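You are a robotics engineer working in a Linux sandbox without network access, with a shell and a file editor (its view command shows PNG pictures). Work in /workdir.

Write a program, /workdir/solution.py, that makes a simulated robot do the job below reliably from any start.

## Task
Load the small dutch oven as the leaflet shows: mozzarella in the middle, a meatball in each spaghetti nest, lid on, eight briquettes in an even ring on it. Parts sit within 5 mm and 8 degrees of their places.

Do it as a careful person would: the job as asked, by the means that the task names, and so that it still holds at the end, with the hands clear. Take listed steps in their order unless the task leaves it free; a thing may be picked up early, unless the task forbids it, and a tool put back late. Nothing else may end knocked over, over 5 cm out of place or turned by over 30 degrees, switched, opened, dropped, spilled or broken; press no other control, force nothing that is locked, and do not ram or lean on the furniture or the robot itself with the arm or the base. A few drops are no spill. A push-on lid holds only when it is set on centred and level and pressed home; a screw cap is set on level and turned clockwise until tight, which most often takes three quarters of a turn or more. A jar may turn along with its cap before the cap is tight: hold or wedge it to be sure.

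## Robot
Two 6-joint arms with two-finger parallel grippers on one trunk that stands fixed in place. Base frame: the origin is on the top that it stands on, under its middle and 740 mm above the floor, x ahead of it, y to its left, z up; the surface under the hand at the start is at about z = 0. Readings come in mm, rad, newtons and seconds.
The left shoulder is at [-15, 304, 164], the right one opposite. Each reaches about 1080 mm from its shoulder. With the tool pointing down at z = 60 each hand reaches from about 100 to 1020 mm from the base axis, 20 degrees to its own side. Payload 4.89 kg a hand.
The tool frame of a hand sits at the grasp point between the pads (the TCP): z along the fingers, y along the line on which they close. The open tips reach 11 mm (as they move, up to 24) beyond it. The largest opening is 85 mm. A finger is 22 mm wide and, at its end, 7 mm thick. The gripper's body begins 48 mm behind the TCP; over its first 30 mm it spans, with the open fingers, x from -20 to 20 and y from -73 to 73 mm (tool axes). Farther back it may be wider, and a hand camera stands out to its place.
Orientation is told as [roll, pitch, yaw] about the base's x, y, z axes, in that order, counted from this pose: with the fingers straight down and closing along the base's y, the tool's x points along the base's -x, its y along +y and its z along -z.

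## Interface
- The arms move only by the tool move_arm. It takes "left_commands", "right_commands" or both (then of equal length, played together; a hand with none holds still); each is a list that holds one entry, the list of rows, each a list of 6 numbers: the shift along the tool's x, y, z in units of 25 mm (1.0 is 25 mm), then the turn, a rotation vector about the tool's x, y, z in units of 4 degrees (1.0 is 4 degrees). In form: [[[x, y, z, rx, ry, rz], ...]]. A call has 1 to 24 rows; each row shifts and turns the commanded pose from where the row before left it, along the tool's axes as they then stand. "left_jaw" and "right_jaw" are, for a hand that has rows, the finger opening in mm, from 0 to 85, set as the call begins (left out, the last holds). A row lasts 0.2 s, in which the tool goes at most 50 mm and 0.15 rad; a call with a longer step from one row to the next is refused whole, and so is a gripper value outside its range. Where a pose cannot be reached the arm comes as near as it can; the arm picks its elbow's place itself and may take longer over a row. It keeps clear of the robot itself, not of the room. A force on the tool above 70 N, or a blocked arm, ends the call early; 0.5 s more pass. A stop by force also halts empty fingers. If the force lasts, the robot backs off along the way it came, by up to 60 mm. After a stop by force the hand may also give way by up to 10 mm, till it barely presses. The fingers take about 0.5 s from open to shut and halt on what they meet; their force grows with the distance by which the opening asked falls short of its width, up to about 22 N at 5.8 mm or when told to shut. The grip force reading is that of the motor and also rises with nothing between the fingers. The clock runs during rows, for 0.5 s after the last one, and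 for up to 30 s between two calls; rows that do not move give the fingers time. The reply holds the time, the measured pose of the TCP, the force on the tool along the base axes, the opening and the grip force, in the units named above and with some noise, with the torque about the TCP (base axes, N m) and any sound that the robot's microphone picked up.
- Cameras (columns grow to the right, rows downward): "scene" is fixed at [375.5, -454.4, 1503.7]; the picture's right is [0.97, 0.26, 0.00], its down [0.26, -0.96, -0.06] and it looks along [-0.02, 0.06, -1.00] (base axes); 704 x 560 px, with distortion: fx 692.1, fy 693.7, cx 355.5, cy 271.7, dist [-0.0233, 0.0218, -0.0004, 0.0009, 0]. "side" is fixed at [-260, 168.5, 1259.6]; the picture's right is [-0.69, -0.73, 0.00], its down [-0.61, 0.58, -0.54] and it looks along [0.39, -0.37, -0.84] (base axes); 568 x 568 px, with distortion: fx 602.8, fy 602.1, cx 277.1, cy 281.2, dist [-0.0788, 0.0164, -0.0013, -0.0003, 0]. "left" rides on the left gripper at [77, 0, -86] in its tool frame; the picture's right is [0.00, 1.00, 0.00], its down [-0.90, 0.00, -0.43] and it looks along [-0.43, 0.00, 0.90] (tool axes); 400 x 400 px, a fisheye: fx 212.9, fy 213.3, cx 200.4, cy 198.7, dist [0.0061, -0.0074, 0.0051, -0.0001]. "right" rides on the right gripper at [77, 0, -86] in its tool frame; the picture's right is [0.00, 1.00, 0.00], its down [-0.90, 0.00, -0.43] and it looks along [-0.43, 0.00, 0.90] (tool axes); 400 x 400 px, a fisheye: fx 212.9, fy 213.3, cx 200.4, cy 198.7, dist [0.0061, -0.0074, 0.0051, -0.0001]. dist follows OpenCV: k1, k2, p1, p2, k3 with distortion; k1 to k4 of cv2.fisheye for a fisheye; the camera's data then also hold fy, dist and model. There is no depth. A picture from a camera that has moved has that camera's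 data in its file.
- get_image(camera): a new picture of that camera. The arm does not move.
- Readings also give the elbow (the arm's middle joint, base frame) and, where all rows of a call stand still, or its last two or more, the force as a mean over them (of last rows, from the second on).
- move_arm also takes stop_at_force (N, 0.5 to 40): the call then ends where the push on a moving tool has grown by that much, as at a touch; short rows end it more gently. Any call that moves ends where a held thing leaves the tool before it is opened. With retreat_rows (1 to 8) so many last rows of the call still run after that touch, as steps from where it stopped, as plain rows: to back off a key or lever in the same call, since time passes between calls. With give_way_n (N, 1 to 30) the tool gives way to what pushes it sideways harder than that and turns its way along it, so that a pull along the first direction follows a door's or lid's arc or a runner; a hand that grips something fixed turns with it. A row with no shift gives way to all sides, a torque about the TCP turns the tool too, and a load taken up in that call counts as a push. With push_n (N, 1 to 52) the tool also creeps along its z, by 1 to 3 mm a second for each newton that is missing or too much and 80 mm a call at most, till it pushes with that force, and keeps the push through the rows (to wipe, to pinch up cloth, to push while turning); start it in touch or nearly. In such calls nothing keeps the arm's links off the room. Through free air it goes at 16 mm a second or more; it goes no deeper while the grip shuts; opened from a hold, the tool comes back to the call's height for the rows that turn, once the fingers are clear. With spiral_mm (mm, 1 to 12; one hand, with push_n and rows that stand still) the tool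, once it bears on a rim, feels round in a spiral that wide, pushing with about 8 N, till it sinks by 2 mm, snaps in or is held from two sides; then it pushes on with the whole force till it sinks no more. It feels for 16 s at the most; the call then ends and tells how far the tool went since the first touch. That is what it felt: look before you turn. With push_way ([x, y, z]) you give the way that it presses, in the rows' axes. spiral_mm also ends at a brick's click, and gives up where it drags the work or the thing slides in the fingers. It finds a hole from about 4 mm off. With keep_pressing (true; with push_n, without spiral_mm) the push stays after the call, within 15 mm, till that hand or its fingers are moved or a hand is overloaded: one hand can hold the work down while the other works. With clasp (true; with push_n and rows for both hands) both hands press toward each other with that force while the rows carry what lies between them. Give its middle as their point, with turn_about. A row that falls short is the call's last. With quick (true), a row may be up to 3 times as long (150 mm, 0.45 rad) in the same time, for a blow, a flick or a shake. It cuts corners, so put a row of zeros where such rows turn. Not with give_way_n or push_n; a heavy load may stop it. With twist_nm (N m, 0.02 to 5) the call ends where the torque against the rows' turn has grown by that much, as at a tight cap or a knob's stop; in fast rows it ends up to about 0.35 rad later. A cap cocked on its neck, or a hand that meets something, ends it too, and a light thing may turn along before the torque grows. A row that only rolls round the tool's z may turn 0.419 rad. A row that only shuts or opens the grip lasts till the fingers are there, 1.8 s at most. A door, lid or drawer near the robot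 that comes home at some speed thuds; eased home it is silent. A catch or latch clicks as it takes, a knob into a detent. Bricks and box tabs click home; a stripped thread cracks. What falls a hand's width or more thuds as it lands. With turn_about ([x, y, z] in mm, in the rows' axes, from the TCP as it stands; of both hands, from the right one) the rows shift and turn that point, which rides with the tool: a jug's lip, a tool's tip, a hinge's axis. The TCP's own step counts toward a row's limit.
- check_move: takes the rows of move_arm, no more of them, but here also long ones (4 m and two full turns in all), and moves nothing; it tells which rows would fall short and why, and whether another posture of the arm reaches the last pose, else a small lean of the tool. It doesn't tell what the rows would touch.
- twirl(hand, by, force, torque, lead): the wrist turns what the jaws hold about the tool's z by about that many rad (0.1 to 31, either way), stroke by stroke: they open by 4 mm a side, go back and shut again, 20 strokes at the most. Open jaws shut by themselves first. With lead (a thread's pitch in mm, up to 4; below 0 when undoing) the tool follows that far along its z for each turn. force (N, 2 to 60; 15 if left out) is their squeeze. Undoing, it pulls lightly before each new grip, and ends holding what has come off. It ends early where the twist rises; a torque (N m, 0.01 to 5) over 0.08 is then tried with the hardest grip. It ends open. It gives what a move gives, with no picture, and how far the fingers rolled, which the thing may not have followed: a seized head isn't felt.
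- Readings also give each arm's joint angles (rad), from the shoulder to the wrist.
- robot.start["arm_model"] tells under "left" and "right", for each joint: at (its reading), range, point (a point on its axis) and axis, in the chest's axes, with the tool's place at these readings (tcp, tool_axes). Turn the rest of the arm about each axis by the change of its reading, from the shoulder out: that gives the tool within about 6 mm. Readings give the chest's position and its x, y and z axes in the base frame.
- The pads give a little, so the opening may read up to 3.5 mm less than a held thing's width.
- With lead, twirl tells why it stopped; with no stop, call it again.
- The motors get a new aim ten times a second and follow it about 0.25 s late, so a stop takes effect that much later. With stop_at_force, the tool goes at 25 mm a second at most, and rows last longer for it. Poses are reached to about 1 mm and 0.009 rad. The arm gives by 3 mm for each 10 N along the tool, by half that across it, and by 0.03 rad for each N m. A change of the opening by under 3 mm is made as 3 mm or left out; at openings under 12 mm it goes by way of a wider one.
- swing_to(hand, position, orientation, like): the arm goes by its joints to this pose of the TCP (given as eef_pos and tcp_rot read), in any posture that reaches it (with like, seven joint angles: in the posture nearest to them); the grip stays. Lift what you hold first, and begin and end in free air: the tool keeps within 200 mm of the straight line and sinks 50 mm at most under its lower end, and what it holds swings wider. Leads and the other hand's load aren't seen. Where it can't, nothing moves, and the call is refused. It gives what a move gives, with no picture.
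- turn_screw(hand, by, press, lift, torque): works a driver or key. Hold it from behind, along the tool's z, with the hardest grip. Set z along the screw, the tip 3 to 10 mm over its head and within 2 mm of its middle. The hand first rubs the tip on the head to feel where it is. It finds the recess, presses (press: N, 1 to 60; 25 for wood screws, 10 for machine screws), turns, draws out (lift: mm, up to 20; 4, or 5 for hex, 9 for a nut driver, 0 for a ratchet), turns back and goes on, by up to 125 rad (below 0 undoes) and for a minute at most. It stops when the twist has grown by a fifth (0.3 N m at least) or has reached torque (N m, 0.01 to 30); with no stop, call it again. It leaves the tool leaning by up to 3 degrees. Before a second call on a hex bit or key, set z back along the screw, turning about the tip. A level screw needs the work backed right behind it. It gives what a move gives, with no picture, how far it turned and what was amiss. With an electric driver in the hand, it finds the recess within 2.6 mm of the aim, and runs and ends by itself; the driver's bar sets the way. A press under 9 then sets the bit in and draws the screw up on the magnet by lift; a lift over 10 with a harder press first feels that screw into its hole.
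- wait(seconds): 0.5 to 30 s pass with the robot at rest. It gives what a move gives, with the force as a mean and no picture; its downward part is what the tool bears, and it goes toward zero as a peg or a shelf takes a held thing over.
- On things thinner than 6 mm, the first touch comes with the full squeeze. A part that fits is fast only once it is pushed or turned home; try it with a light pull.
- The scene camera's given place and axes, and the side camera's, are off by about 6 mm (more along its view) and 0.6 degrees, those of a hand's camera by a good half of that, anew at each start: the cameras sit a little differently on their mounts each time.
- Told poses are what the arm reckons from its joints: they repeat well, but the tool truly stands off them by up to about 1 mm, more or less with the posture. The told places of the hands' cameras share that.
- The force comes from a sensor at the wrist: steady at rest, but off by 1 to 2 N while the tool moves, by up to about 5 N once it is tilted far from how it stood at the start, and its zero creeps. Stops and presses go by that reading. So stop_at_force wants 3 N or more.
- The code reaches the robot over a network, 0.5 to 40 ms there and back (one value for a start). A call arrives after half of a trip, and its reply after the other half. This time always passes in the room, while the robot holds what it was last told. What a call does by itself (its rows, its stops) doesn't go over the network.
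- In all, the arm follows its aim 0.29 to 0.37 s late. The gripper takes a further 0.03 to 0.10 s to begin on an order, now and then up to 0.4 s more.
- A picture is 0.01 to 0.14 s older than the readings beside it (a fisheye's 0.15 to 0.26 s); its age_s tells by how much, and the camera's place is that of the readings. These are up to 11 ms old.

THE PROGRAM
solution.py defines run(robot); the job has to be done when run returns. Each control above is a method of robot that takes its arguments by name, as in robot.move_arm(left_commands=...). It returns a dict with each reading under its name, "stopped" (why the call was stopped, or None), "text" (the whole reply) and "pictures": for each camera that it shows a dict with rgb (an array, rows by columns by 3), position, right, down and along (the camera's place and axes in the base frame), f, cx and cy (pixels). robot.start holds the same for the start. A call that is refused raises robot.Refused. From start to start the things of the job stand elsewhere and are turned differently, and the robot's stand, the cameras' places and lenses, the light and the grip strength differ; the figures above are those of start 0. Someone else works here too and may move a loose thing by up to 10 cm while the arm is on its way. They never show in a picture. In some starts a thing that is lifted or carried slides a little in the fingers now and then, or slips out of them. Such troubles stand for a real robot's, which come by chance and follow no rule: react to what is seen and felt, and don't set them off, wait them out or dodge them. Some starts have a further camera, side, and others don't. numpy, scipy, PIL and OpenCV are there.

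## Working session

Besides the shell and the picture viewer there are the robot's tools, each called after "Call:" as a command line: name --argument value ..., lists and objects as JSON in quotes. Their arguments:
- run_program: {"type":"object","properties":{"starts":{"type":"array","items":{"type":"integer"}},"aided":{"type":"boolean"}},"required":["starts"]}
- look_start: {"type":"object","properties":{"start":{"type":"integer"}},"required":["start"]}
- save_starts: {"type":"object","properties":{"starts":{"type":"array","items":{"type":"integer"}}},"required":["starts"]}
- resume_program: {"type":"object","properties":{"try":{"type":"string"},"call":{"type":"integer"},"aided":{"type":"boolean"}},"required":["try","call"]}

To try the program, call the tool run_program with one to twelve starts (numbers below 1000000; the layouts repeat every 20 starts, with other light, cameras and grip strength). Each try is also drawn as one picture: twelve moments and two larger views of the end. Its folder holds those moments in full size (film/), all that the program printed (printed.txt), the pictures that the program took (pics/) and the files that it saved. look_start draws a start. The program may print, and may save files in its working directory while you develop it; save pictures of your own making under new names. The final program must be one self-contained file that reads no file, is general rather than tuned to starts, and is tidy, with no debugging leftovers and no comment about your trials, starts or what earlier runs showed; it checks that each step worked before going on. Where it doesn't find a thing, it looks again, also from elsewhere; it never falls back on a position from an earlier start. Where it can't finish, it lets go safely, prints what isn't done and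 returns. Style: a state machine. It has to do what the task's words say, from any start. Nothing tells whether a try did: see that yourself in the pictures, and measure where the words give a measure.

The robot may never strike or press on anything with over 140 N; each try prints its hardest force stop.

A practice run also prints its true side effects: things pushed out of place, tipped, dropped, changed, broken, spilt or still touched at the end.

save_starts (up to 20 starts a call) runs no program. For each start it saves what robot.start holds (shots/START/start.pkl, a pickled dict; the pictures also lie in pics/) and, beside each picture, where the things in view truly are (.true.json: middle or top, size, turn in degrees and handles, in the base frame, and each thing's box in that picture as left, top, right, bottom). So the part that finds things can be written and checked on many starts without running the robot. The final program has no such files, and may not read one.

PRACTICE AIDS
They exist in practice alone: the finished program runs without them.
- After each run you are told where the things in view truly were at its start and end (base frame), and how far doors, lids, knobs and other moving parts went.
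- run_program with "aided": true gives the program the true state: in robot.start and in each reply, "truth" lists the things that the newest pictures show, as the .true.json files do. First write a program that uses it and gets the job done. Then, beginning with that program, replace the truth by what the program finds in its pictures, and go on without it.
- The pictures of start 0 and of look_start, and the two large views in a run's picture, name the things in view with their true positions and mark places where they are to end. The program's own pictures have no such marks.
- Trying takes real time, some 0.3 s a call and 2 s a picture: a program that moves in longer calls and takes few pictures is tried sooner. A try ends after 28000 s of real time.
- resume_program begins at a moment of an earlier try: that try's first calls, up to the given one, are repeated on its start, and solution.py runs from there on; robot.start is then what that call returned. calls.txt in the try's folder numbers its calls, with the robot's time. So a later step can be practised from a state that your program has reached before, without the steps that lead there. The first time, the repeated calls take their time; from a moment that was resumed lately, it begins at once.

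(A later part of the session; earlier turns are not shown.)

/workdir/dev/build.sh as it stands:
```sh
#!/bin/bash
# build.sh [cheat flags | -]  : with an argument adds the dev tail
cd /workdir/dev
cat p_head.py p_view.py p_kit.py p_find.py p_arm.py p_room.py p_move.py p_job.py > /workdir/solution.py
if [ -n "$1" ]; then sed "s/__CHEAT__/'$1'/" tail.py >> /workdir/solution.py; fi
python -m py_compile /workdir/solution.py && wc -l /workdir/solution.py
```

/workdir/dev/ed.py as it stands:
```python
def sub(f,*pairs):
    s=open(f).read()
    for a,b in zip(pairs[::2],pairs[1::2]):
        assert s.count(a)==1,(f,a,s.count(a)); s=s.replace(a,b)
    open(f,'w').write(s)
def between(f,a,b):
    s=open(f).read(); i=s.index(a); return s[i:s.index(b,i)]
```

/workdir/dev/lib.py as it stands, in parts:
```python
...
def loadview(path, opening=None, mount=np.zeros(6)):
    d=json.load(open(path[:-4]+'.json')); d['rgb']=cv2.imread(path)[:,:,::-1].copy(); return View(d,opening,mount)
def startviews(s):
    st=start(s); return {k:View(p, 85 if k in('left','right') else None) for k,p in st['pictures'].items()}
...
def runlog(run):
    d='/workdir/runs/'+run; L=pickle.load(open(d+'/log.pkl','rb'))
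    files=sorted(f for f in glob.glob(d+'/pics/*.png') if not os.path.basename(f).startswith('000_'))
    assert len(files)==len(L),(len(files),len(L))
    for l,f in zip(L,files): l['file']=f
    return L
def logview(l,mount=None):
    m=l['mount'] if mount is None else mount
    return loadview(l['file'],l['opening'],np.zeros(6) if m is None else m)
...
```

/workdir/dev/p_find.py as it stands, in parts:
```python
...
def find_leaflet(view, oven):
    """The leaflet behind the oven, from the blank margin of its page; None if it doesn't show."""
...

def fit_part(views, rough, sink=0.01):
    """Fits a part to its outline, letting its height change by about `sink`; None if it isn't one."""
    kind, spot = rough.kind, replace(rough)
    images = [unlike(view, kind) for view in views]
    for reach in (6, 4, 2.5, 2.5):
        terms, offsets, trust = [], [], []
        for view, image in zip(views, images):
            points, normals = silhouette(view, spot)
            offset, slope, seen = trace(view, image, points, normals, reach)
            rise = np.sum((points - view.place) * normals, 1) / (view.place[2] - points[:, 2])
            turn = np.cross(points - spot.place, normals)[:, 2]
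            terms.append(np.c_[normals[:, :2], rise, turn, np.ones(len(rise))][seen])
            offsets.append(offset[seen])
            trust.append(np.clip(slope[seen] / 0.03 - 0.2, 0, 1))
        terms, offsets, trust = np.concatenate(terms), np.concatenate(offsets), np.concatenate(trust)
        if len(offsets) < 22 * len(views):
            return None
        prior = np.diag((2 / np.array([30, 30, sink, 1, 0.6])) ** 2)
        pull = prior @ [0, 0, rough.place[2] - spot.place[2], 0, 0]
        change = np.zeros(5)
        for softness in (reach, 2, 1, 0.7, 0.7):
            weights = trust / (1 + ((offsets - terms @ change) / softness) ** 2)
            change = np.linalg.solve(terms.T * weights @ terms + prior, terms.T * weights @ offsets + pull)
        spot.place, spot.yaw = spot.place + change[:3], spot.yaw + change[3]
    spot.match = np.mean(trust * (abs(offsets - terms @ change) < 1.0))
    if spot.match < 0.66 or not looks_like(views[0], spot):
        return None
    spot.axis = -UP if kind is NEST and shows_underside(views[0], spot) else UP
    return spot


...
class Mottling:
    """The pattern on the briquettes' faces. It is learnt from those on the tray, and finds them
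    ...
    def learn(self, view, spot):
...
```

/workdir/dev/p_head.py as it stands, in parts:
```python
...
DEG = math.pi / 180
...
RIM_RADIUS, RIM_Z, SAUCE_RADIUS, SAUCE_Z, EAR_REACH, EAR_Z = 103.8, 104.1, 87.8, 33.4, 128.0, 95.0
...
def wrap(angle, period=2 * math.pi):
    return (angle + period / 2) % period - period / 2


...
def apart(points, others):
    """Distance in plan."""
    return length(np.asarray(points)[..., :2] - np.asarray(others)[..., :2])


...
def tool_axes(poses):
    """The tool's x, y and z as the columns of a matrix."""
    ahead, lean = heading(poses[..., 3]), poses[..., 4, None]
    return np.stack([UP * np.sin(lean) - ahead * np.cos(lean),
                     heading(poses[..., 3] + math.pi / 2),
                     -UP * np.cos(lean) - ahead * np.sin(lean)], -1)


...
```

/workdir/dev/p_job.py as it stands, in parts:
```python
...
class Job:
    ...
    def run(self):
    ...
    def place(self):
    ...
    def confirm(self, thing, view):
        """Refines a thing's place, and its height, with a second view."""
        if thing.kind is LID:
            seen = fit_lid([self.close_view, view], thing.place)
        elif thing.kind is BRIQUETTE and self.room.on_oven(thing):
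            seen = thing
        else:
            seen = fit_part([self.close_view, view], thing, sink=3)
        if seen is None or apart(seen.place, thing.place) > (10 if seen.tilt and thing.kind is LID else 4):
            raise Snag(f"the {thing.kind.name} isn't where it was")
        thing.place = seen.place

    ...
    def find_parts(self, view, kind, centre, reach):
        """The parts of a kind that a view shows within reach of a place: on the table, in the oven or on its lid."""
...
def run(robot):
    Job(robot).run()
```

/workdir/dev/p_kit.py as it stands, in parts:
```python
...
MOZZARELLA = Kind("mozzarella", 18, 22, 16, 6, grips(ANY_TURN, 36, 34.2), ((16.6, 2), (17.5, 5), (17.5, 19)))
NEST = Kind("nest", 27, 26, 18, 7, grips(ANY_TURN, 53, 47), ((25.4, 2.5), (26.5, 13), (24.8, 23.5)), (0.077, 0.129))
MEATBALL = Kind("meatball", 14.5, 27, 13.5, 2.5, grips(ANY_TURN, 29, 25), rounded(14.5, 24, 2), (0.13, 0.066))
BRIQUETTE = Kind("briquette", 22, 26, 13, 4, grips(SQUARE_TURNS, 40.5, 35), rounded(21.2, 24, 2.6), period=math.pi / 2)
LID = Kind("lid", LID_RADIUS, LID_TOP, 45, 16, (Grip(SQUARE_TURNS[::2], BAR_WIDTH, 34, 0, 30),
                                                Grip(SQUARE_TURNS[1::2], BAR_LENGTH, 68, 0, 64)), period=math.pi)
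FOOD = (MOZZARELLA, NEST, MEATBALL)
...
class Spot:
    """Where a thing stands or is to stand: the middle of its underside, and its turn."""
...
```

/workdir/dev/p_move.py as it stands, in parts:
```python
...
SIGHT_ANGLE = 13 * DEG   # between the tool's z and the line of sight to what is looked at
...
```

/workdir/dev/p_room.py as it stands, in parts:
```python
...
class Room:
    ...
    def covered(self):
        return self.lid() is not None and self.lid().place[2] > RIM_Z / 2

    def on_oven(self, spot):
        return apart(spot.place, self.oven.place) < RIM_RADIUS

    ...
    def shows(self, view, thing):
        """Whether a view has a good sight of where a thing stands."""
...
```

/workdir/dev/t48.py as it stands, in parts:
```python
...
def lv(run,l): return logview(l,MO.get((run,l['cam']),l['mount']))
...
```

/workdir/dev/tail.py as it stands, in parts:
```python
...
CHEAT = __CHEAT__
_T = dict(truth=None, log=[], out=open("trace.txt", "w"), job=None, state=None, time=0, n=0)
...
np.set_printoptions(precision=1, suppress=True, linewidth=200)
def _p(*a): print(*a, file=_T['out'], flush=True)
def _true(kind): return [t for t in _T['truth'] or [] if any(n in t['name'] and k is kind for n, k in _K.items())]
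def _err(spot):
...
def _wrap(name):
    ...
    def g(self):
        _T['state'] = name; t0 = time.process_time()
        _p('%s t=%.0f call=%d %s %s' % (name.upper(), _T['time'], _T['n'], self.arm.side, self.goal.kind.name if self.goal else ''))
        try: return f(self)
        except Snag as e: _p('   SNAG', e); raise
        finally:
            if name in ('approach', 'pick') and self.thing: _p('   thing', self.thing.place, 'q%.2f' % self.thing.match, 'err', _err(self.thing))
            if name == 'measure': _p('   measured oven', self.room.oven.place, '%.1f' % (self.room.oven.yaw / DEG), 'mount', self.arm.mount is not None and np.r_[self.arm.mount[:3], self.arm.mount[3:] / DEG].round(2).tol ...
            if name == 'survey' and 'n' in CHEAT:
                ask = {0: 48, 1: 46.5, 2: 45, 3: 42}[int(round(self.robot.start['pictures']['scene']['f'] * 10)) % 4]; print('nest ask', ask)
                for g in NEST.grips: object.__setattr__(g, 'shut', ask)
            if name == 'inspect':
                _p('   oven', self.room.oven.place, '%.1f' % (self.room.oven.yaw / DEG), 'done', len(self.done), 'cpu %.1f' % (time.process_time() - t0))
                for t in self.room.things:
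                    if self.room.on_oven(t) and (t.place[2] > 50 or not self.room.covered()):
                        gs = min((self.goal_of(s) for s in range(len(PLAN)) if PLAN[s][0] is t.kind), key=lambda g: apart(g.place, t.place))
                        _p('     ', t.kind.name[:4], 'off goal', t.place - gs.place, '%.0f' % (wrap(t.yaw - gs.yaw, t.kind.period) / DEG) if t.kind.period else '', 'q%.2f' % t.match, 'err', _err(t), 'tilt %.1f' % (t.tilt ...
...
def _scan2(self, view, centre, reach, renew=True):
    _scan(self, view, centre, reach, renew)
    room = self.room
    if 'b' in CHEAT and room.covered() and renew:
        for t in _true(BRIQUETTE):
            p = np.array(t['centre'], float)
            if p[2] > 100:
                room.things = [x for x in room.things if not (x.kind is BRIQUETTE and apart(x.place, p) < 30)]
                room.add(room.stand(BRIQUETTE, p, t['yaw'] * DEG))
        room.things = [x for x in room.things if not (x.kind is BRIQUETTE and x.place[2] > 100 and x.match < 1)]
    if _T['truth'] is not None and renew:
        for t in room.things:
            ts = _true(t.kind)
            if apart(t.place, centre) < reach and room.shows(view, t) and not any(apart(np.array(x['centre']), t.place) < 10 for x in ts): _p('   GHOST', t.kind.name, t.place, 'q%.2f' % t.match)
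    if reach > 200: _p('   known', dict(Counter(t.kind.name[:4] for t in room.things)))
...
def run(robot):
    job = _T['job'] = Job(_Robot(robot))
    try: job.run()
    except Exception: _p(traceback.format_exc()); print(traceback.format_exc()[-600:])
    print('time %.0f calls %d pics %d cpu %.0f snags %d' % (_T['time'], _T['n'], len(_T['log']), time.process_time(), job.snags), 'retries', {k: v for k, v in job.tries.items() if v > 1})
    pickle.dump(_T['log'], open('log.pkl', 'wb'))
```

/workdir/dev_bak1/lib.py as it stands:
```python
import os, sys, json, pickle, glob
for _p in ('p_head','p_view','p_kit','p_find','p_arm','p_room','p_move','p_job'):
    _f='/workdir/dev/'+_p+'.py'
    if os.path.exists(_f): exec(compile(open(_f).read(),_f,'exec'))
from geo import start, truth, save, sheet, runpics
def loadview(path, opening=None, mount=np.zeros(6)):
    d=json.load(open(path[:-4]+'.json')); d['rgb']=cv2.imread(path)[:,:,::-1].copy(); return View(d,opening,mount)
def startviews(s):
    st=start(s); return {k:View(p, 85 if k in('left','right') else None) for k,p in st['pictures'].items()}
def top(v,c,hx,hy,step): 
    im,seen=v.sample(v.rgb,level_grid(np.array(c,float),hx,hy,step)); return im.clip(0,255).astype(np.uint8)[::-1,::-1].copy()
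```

View /workdir/pics/a.png

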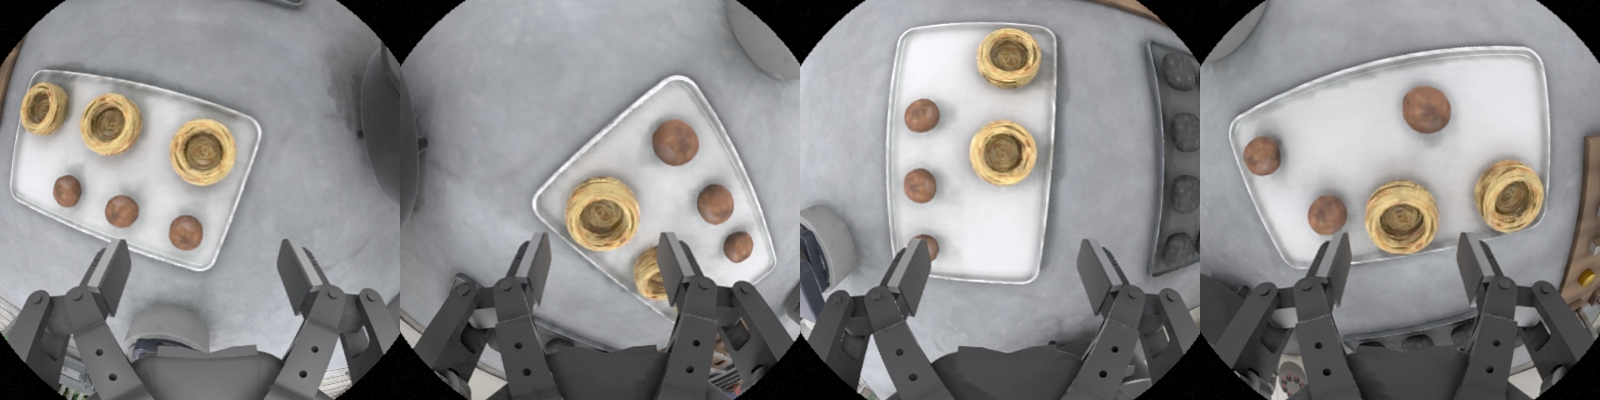

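```bash
cd /workdir/dev; cat > replay.py <<'EOF'
from lib import *
from multiprocessing import Pool
np.set_printoptions(precision=2, suppress=True, linewidth=220)
MO=pickle.load(open('mounts.pkl','rb'))
K={'mozz':MOZZARELLA,'nest':NEST,'meat':MEATBALL,'briq':BRIQUETTE,'lid':LID}
def kind_of(t): return next((k for n,k in K.items() if n in t['name']),None)
def tspot(t): return Spot(np.array([*t['centre'][:2],t['foot_top_z'][0]],float),t['yaw']*DEG,kind_of(t))
def one(run):
    cv2.setNumThreads(1)
    L=runlog(run); out=[]; job=Job.__new__(Job); job.mottling=Mottling(); Q={}; lid=None
    oven=L[-1]['oven'][0]; d='/workdir/runs/'+run+'/pics/000_%s.png'
    vs=sorted([loadview(d%c,85) for c in('left','right')],key=lambda v:apart(v.place,oven)) if os.path.exists(d%'left') else sorted([startviews(int(run.split('start')[1])%20)[c] for c in('left','right')],key=lambda v:apart(v.place,oven))
    leaf=find_leaflet(vs[0],oven) or find_leaflet(vs[1],oven)
    for i,l in enumerate(L[:170]):
        T=[(t,tspot(t)) for t in l['truth'] or [] if kind_of(t)]
        lid=next((s for t,s in T if s.kind is LID),lid)
        if l['state'] in('pick','place','turn') or (l['state']=='measure' and (l['mount'] is not None or i>14)): continue
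        v=logview(l,MO.get((run,l['cam']),l['mount']))
        room=job.room=Room(Spot(*l['oven']),leaf,[s for t,s in T if s.kind is NEST]+([lid] if lid else []))
        ax=tool_axes(l['pose'])@[-math.sin(SIGHT_ANGLE),0,math.cos(SIGHT_ANGLE)]; hit=v.place-ax*(v.place[2]-(15 if apart(l['pose'],oven)>130 else 110 if room.covered() else 40))/ax[2]
        c,reach={'inspect':(l['oven'][0],RIM_RADIUS),'measure':(l['oven'][0],480),'approach':(hit,130)}.get(l['state'],(hit,330))
        for k in (*FOOD,BRIQUETTE):
            F=job.find_parts(v,k,c,reach); tk=[(t,s) for t,s in T if s.kind is k]
            for f in F:
                m=[(t,s) for t,s in tk if apart(s.place,f.place)<10]
                if not m: out.append('GHOST %d %s %s %s q%.2f'%(i,l['state'],k.name,f.place.round(),f.match))
                else:
                    t,s=m[0]
                    if l['state']!='measure' and room.shows(v,s): Q.setdefault(k.name[:4]+('_lid' if f.place[2]>100 else ''),[]).append([*(f.place-s.place)[:2],wrap(f.yaw-s.yaw,math.pi/2)/DEG*bool(k.period),f.match])
                    if k is NEST and f.overturned!=(t['tilt']>120): out.append('FLIP %d %s tilt %d'%(i,l['state'],t['tilt']))
                    if k is BRIQUETTE and l['state']=='approach' and not room.on_oven(f) and apart(f.place,c)<80 and room.shows(v,f): job.mottling.learn(v,f)
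            for t,s in tk:
                if apart(s.place,c)<reach-10 and room.shows(v,s) and not any(apart(f.place,s.place)<10 for f in F) and not(room.covered() and k in FOOD) and (job.mottling.faces or s.place[2]<100): out.append('MISS %d %s %s %s tilt %d'%(i,l['state'],k.name,s.place,t['tilt']))
    r=['== %s faces %s'%(run,[len(f) for f in job.mottling.faces])]+['  '+o for o in out[:7]]+(['  ... %d'%len(out)] if len(out)>7 else [])
    r.append('  '+' | '.join('%s %d max%s q%.2f'%(k,len(e),abs(np.array(e)).max(0)[:3].round(1),np.array(e)[:,3].min()) for k,e in Q.items()))
    return '\n'.join(r)
if __name__=='__main__':
    with Pool(2) as p:
        for r in p.imap(one,sys.argv[1:]): print(r,flush=True)
EOF
time OMP_NUM_THREADS=1 OPENBLAS_NUM_THREADS=1 python replay.py $(cd ../runs; ls -d 013_* 012_*)
```

```text
== 012_start0 faces []
  GHOST 0 measure briquette [ 438. -231.    4.] q0.72
  MISS 2 measure briquette [ 457. -207.    4.] tilt 0
  mozz 13 max[0.7 1.4 0. ] q0.98 | nest 32 max[1.4 1.4 0. ] q0.80 | meat 22 max[0.8 1.6 0. ] q0.87
== 012_start1 faces []
  MISS 5 search mozzarella [195. 145.   4.] tilt 0
  MISS 9 measure briquette [511. -56.   4.] tilt 0
  GHOST 12 measure briquette [436. -72.   4.] q0.71
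  MISS 27 search mozzarella [197. 145.   4.] tilt 0
  nest 21 max[2.6 2.5 0. ] q0.78 | meat 20 max[2.3 1.6 0. ] q0.92 | briq 18 max[2.5 1.  3.5] q0.69 | mozz 6 max[1.5 2.1 0. ] q0.85
== 012_start13 faces [18]
  GHOST 7 measure briquette [408.  82.   4.] q0.74
  FLIP 66 inspect tilt 180
  FLIP 74 inspect tilt 180
  mozz 19 max[1.9 1.  0. ] q0.83 | nest 52 max[2.1 1.1 0. ] q0.93 | meat 42 max[3.8 5.  0. ] q0.81 | briq 24 max[1.5 1.1 0.9] q0.92 | briq_lid 36 max[2.9 1.  1.7] q1.00
== 012_start17 faces [30]
  mozz 13 max[2.  1.4 0. ] q1.00 | nest 39 max[2.2 1.7 0. ] q0.87 | meat 38 max[2.1 1.  0. ] q0.85 | briq 35 max[2.6 3.  1.1] q1.00 | briq_lid 63 max[2.2 2.6 1.6] q1.00
== 012_start5 faces []
  GHOST 1 measure briquette [408. 182.   4.] q0.79
  MISS 2 measure briquette [428. 215.   4.] tilt 0
  MISS 5 measure briquette [428. 215.   4.] tilt 0
  mozz 8 max[1.2 0.9 0. ] q1.00 | nest 21 max[0.9 0.6 0. ] q0.83 | meat 19 max[1.2 1.1 0. ] q0.93
== 012_start9 faces []
  GHOST 0 measure briquette [-6.  6.  4.] q0.68
  MISS 2 measure briquette [356.   2.   4.] tilt 0
  MISS 2 measure briquette [355. -66.   4.] tilt 0
  GHOST 8 measure briquette [-6.  4.  4.] q0.69
  MISS 8 measure briquette [355. -66.   4.] tilt 0
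  MISS 10 measure briquette [356.   2.   4.] tilt 0
  mozz 10 max[1.3 1.  0. ] q0.93 | nest 26 max[1.4 0.8 0. ] q0.93 | meat 25 max[1.4 1.3 0. ] q0.83
== 013_start22 faces []
  mozz 33 max[2.9 1.  0. ] q0.90 | nest 34 max[2.  0.8 0. ] q0.92 | meat 3 max[2.  0.5 0. ] q0.92
== 013_start23 faces [13]
  GHOST 10 approach briquette [ 374. -148.    4.] q0.71
  nest 22 max[0.8 1.3 0. ] q0.87 | meat 21 max[0.7 1.8 0. ] q0.87 | mozz 8 max[1.  1.2 0. ] q0.95 | briq 17 max[0.6 1.6 1.2] q0.89 | briq_lid 162 max[2. 3. 2.] q1.00
== 013_start24 faces [18]
  MISS 2 measure briquette [431. 117.   4.] tilt 0
  GHOST 14 approach mozzarella [213. 323.   4.] q0.69
  nest 23 max[1.3 1.2 0. ] q0.88 | meat 20 max[1.4 2.  0. ] q0.92 | mozz 8 max[0.8 1.  0. ] q0.97 | briq 22 max[1.9 1.  1.9] q0.80 | briq_lid 74 max[2.1 2.  1.6] q1.00
== 013_start26 faces [18]
  GHOST 16 recover briquette [ 491. -312.    4.] q0.71
  GHOST 77 approach briquette [ 434. -434.    4.] q0.70
  mozz 9 max[1.  1.7 0. ] q1.00 | nest 23 max[1.4 1.7 0. ] q0.80 | meat 21 max[1.7 2.1 0. ] q0.87 | briq 22 max[1.2 1.4 1.8] q0.83 | briq_lid 84 max[2.  3.  1.4] q1.00
== 013_start27 faces [18]
  mozz 10 max[0.6 0.9 0. ] q0.98 | nest 24 max[0.9 1.4 0. ] q0.92 | meat 22 max[1.2 1.7 0. ] q0.88 | briq 20 max[1.1 0.8 1. ] q0.88 | briq_lid 36 max[1.  1.3 1.3] q1.00
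== 013_start28 faces []
  MISS 0 measure briquette [ 499. -322.    4.] tilt 0
  MISS 2 measure briquette [ 499. -322.    4.] tilt 0
  GHOST 3 measure briquette [ 485. -335.    4.] q0.83
  MISS 9 measure briquette [ 499. -322.    4.] tilt 0
  MISS 13 measure briquette [ 499. -322.    4.] tilt 0
  
== 013_start30 faces []
  MISS 2 measure briquette [435. 203.   4.] tilt 0
  MISS 3 measure briquette [435. 203.   4.] tilt 0
  MISS 3 measure briquette [503. 212.   4.] tilt 0
  MISS 9 measure briquette [435. 203.   4.] tilt 0
  MISS 9 measure briquette [503. 212.   4.] tilt 0
  MISS 11 measure briquette [435. 203.   4.] tilt 0
  
== 013_start31 faces [18]
  GHOST 0 measure briquette [ 504. -180.    4.] q0.70
  MISS 2 measure briquette [ 434. -141.    4.] tilt 0
  GHOST 3 measure mozzarella [ 291. -133.    4.] q0.71
  GHOST 3 measure briquette [ 497. -192.    4.] q0.71
  MISS 9 measure briquette [ 434. -141.    4.] tilt 0
  MISS 11 measure briquette [ 434. -141.    4.] tilt 0
  MISS 12 measure briquette [ 434. -141.    4.] tilt 0
  ... 8
  mozz 10 max[1.9 1.4 0. ] q0.92 | nest 24 max[1.3 1.5 0. ] q0.92 | meat 23 max[2.  1.7 0. ] q0.83 | briq 18 max[1.6 1.1 1.5] q0.81 | briq_lid 64 max[3.  2.9 1.1] q1.00
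== 013_start32 faces []
  mozz 36 max[0.5 1.5 0. ] q0.92 | nest 105 max[0.7 1.9 0. ] q0.85 | meat 42 max[1.  2.4 0. ] q0.89
== 013_start34 faces []
  MISS 0 measure briquette [ 447. -305.    4.] tilt 0
  GHOST 1 measure briquette [ 324. -638.    4.] q0.73
  MISS 2 measure briquette [ 447. -305.    4.] tilt 0
  MISS 3 measure briquette [ 447. -305.    4.] tilt 0
  MISS 3 measure briquette [ 515. -311.    4.] tilt 0
  MISS 5 measure briquette [ 447. -305.    4.] tilt 0
  MISS 7 measure briquette [ 447. -305.    4.] tilt 0
  ... 10
  
== 013_start35 faces []
  MISS 2 measure briquette [441. 198.   4.] tilt 0
  MISS 4 measure briquette [443. 266.   4.] tilt 0
  MISS 6 measure briquette [441. 198.   4.] tilt 0
  MISS 8 measure briquette [443. 266.   4.] tilt 0
  MISS 9 measure briquette [509. 196.   4.] tilt 0
  MISS 13 measure briquette [443. 266.   4.] tilt 0
  MISS 13 measure briquette [509. 196.   4.] tilt 0
  
== 013_start36 faces []
  MISS 2 measure briquette [434.  -2.   4.] tilt 0
  GHOST 5 approach mozzarella [236.  -9.   4.] q0.70
  MISS 6 measure briquette [434.  -2.   4.] tilt 0
  MISS 6 measure briquette [501.   4.   4.] tilt 0
  GHOST 8 measure briquette [408. -32.   4.] q0.70
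  MISS 8 measure briquette [434.  -2.   4.] tilt 0
  MISS 70 recover briquette [434.  -2.   4.] tilt 0
  nest 47 max[1.7 1.5 0. ] q0.73 | meat 23 max[1.5 1.7 0. ] q0.89 | mozz 24 max[1.4 1.6 0. ] q0.82
real	3m12.790s
user	6m4.128s
sys	0m11.523s
```

```bash
cd /workdir/dev; python - <<'EOF'
from ed import *
sub('p_find.py',
'''def fit_part(views, rough, sink=0.01):
    """Fits a part to its outline, letting its height change by about `sink`; None if it isn't one."""
    kind, spot = rough.kind, replace(rough)
''','''def fit_part(views, rough):
    """Fits a part to its outline, and with two views its height as well; None if it isn't one."""
    kind, spot = rough.kind, replace(rough)
    sink, least = (3, 0.5) if len(views) > 1 else (0.01, 0.62 if kind.colour else 0.76)
''',
'''        terms, offsets, trust = np.concatenate(terms), np.concatenate(offsets), np.concatenate(trust)
        if len(offsets) < 22 * len(views):
            return None
''','''        counts = [len(offset) for offset in offsets]
        if min(counts) < 8 or counts[0] < 22:
            return None
        terms, offsets, trust = np.concatenate(terms), np.concatenate(offsets), np.concatenate(trust)
''',
'''    spot.match = np.mean(trust * (abs(offsets - terms @ change) < 1.0))
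    if spot.match < 0.66 or''','''    hits = trust * (abs(offsets - terms @ change) < 1.0)
    spot.match = min(share.mean() for share in np.split(hits, np.cumsum(counts)[:-1]))
    if spot.match < least or''')
sub('p_job.py',"view], thing, sink=3)","view], thing)")
sub('tail.py',between('tail.py',"            if name == 'survey' and 'n' in CHEAT:","            if name == 'inspect':"),'',
between('tail.py',"    if 'b' in CHEAT","    if _T['truth'] is not None and renew"),'',
"def _true(kind)","""import builtins
_SAID = Counter()
def print(*a):
    m = ' '.join(map(str, a)); _SAID[m] += 1
    if _SAID[m] == 1: builtins.print(m)
def _true(kind)""",
"def _p(*a): print(","def _p(*a): builtins.print(",
"'retries', {k: v for k, v in job.tries.items() if v > 1})","'retries', {k: v for k, v in job.tries.items() if v > 1}, 'repeats', [v for v in _SAID.values() if v > 1])")
EOF
cat > t51.py <<'EOF'
from t48 import *
K={'mozzarella':MOZZARELLA,'nest':NEST,'meatball':MEATBALL,'briquette':BRIQUETTE}
E={}
for run in sys.argv[1:]:
    L=runlog(run)
    for i,l in enumerate(L):
        if l['state']!='pick' or l['thing'][0]=='lid' or l['thing'][1][2]>100 or L[i-1]['state']!='approach': continue
        k=K[l['thing'][0]]; T=[t for t in l['truth'] if k.name in t['name']]
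        if not T: continue
        t=min(T,key=lambda t:apart(np.array(t['centre']),l['thing'][1])); P=np.array([*t['centre'][:2],t['foot_top_z'][0]],float)
        if t['tilt']>5: continue
        vs=[lv(run,L[i-1]),lv(run,l)]
        s1=fit_part(vs[:1],Spot(l['thing'][1],l['thing'][2],k)); s2=s1 and fit_part(vs,s1)
        if s2 is None: print('none',run,i,k.name,s1 is None); continue
        E.setdefault(k.name,[]).append([*(s1.place-P),s1.match,*(s2.place-P),s2.match])
for k,e in E.items(): e=np.array(e); print(k,len(e),'mean',e.mean(0),'sd',e.std(0),'minq',e.min(0)[3::4])
EOF
python t51.py $(cd ../runs; ls -d 013_* 012_*); ./build.sh -
```

```text
mozzarella 23 mean [-0.07 -0.37  0.02  0.98 -0.07 -0.35 -0.76  0.93] sd [0.86 0.74 0.08 0.04 0.78 0.75 0.91 0.1 ] minq [0.87 0.63]
nest 50 mean [ 0.    0.12  0.02  1.    0.09  0.09 -0.07  0.95] sd [0.64 0.63 0.08 0.01 0.62 0.63 0.84 0.06] minq [0.97 0.77]
meatball 31 mean [ 0.26 -0.3   0.    1.    0.28 -0.28  0.94  0.96] sd [0.78 0.71 0.   0.   0.74 0.72 0.65 0.1 ] minq [1.   0.68]
briquette 48 mean [-0.11 -0.23  0.    1.   -0.11 -0.25  0.62  0.95] sd [0.77 0.69 0.   0.01 0.76 0.7  0.67 0.08] minq [0.93 0.68]
1660 /workdir/solution.py
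```

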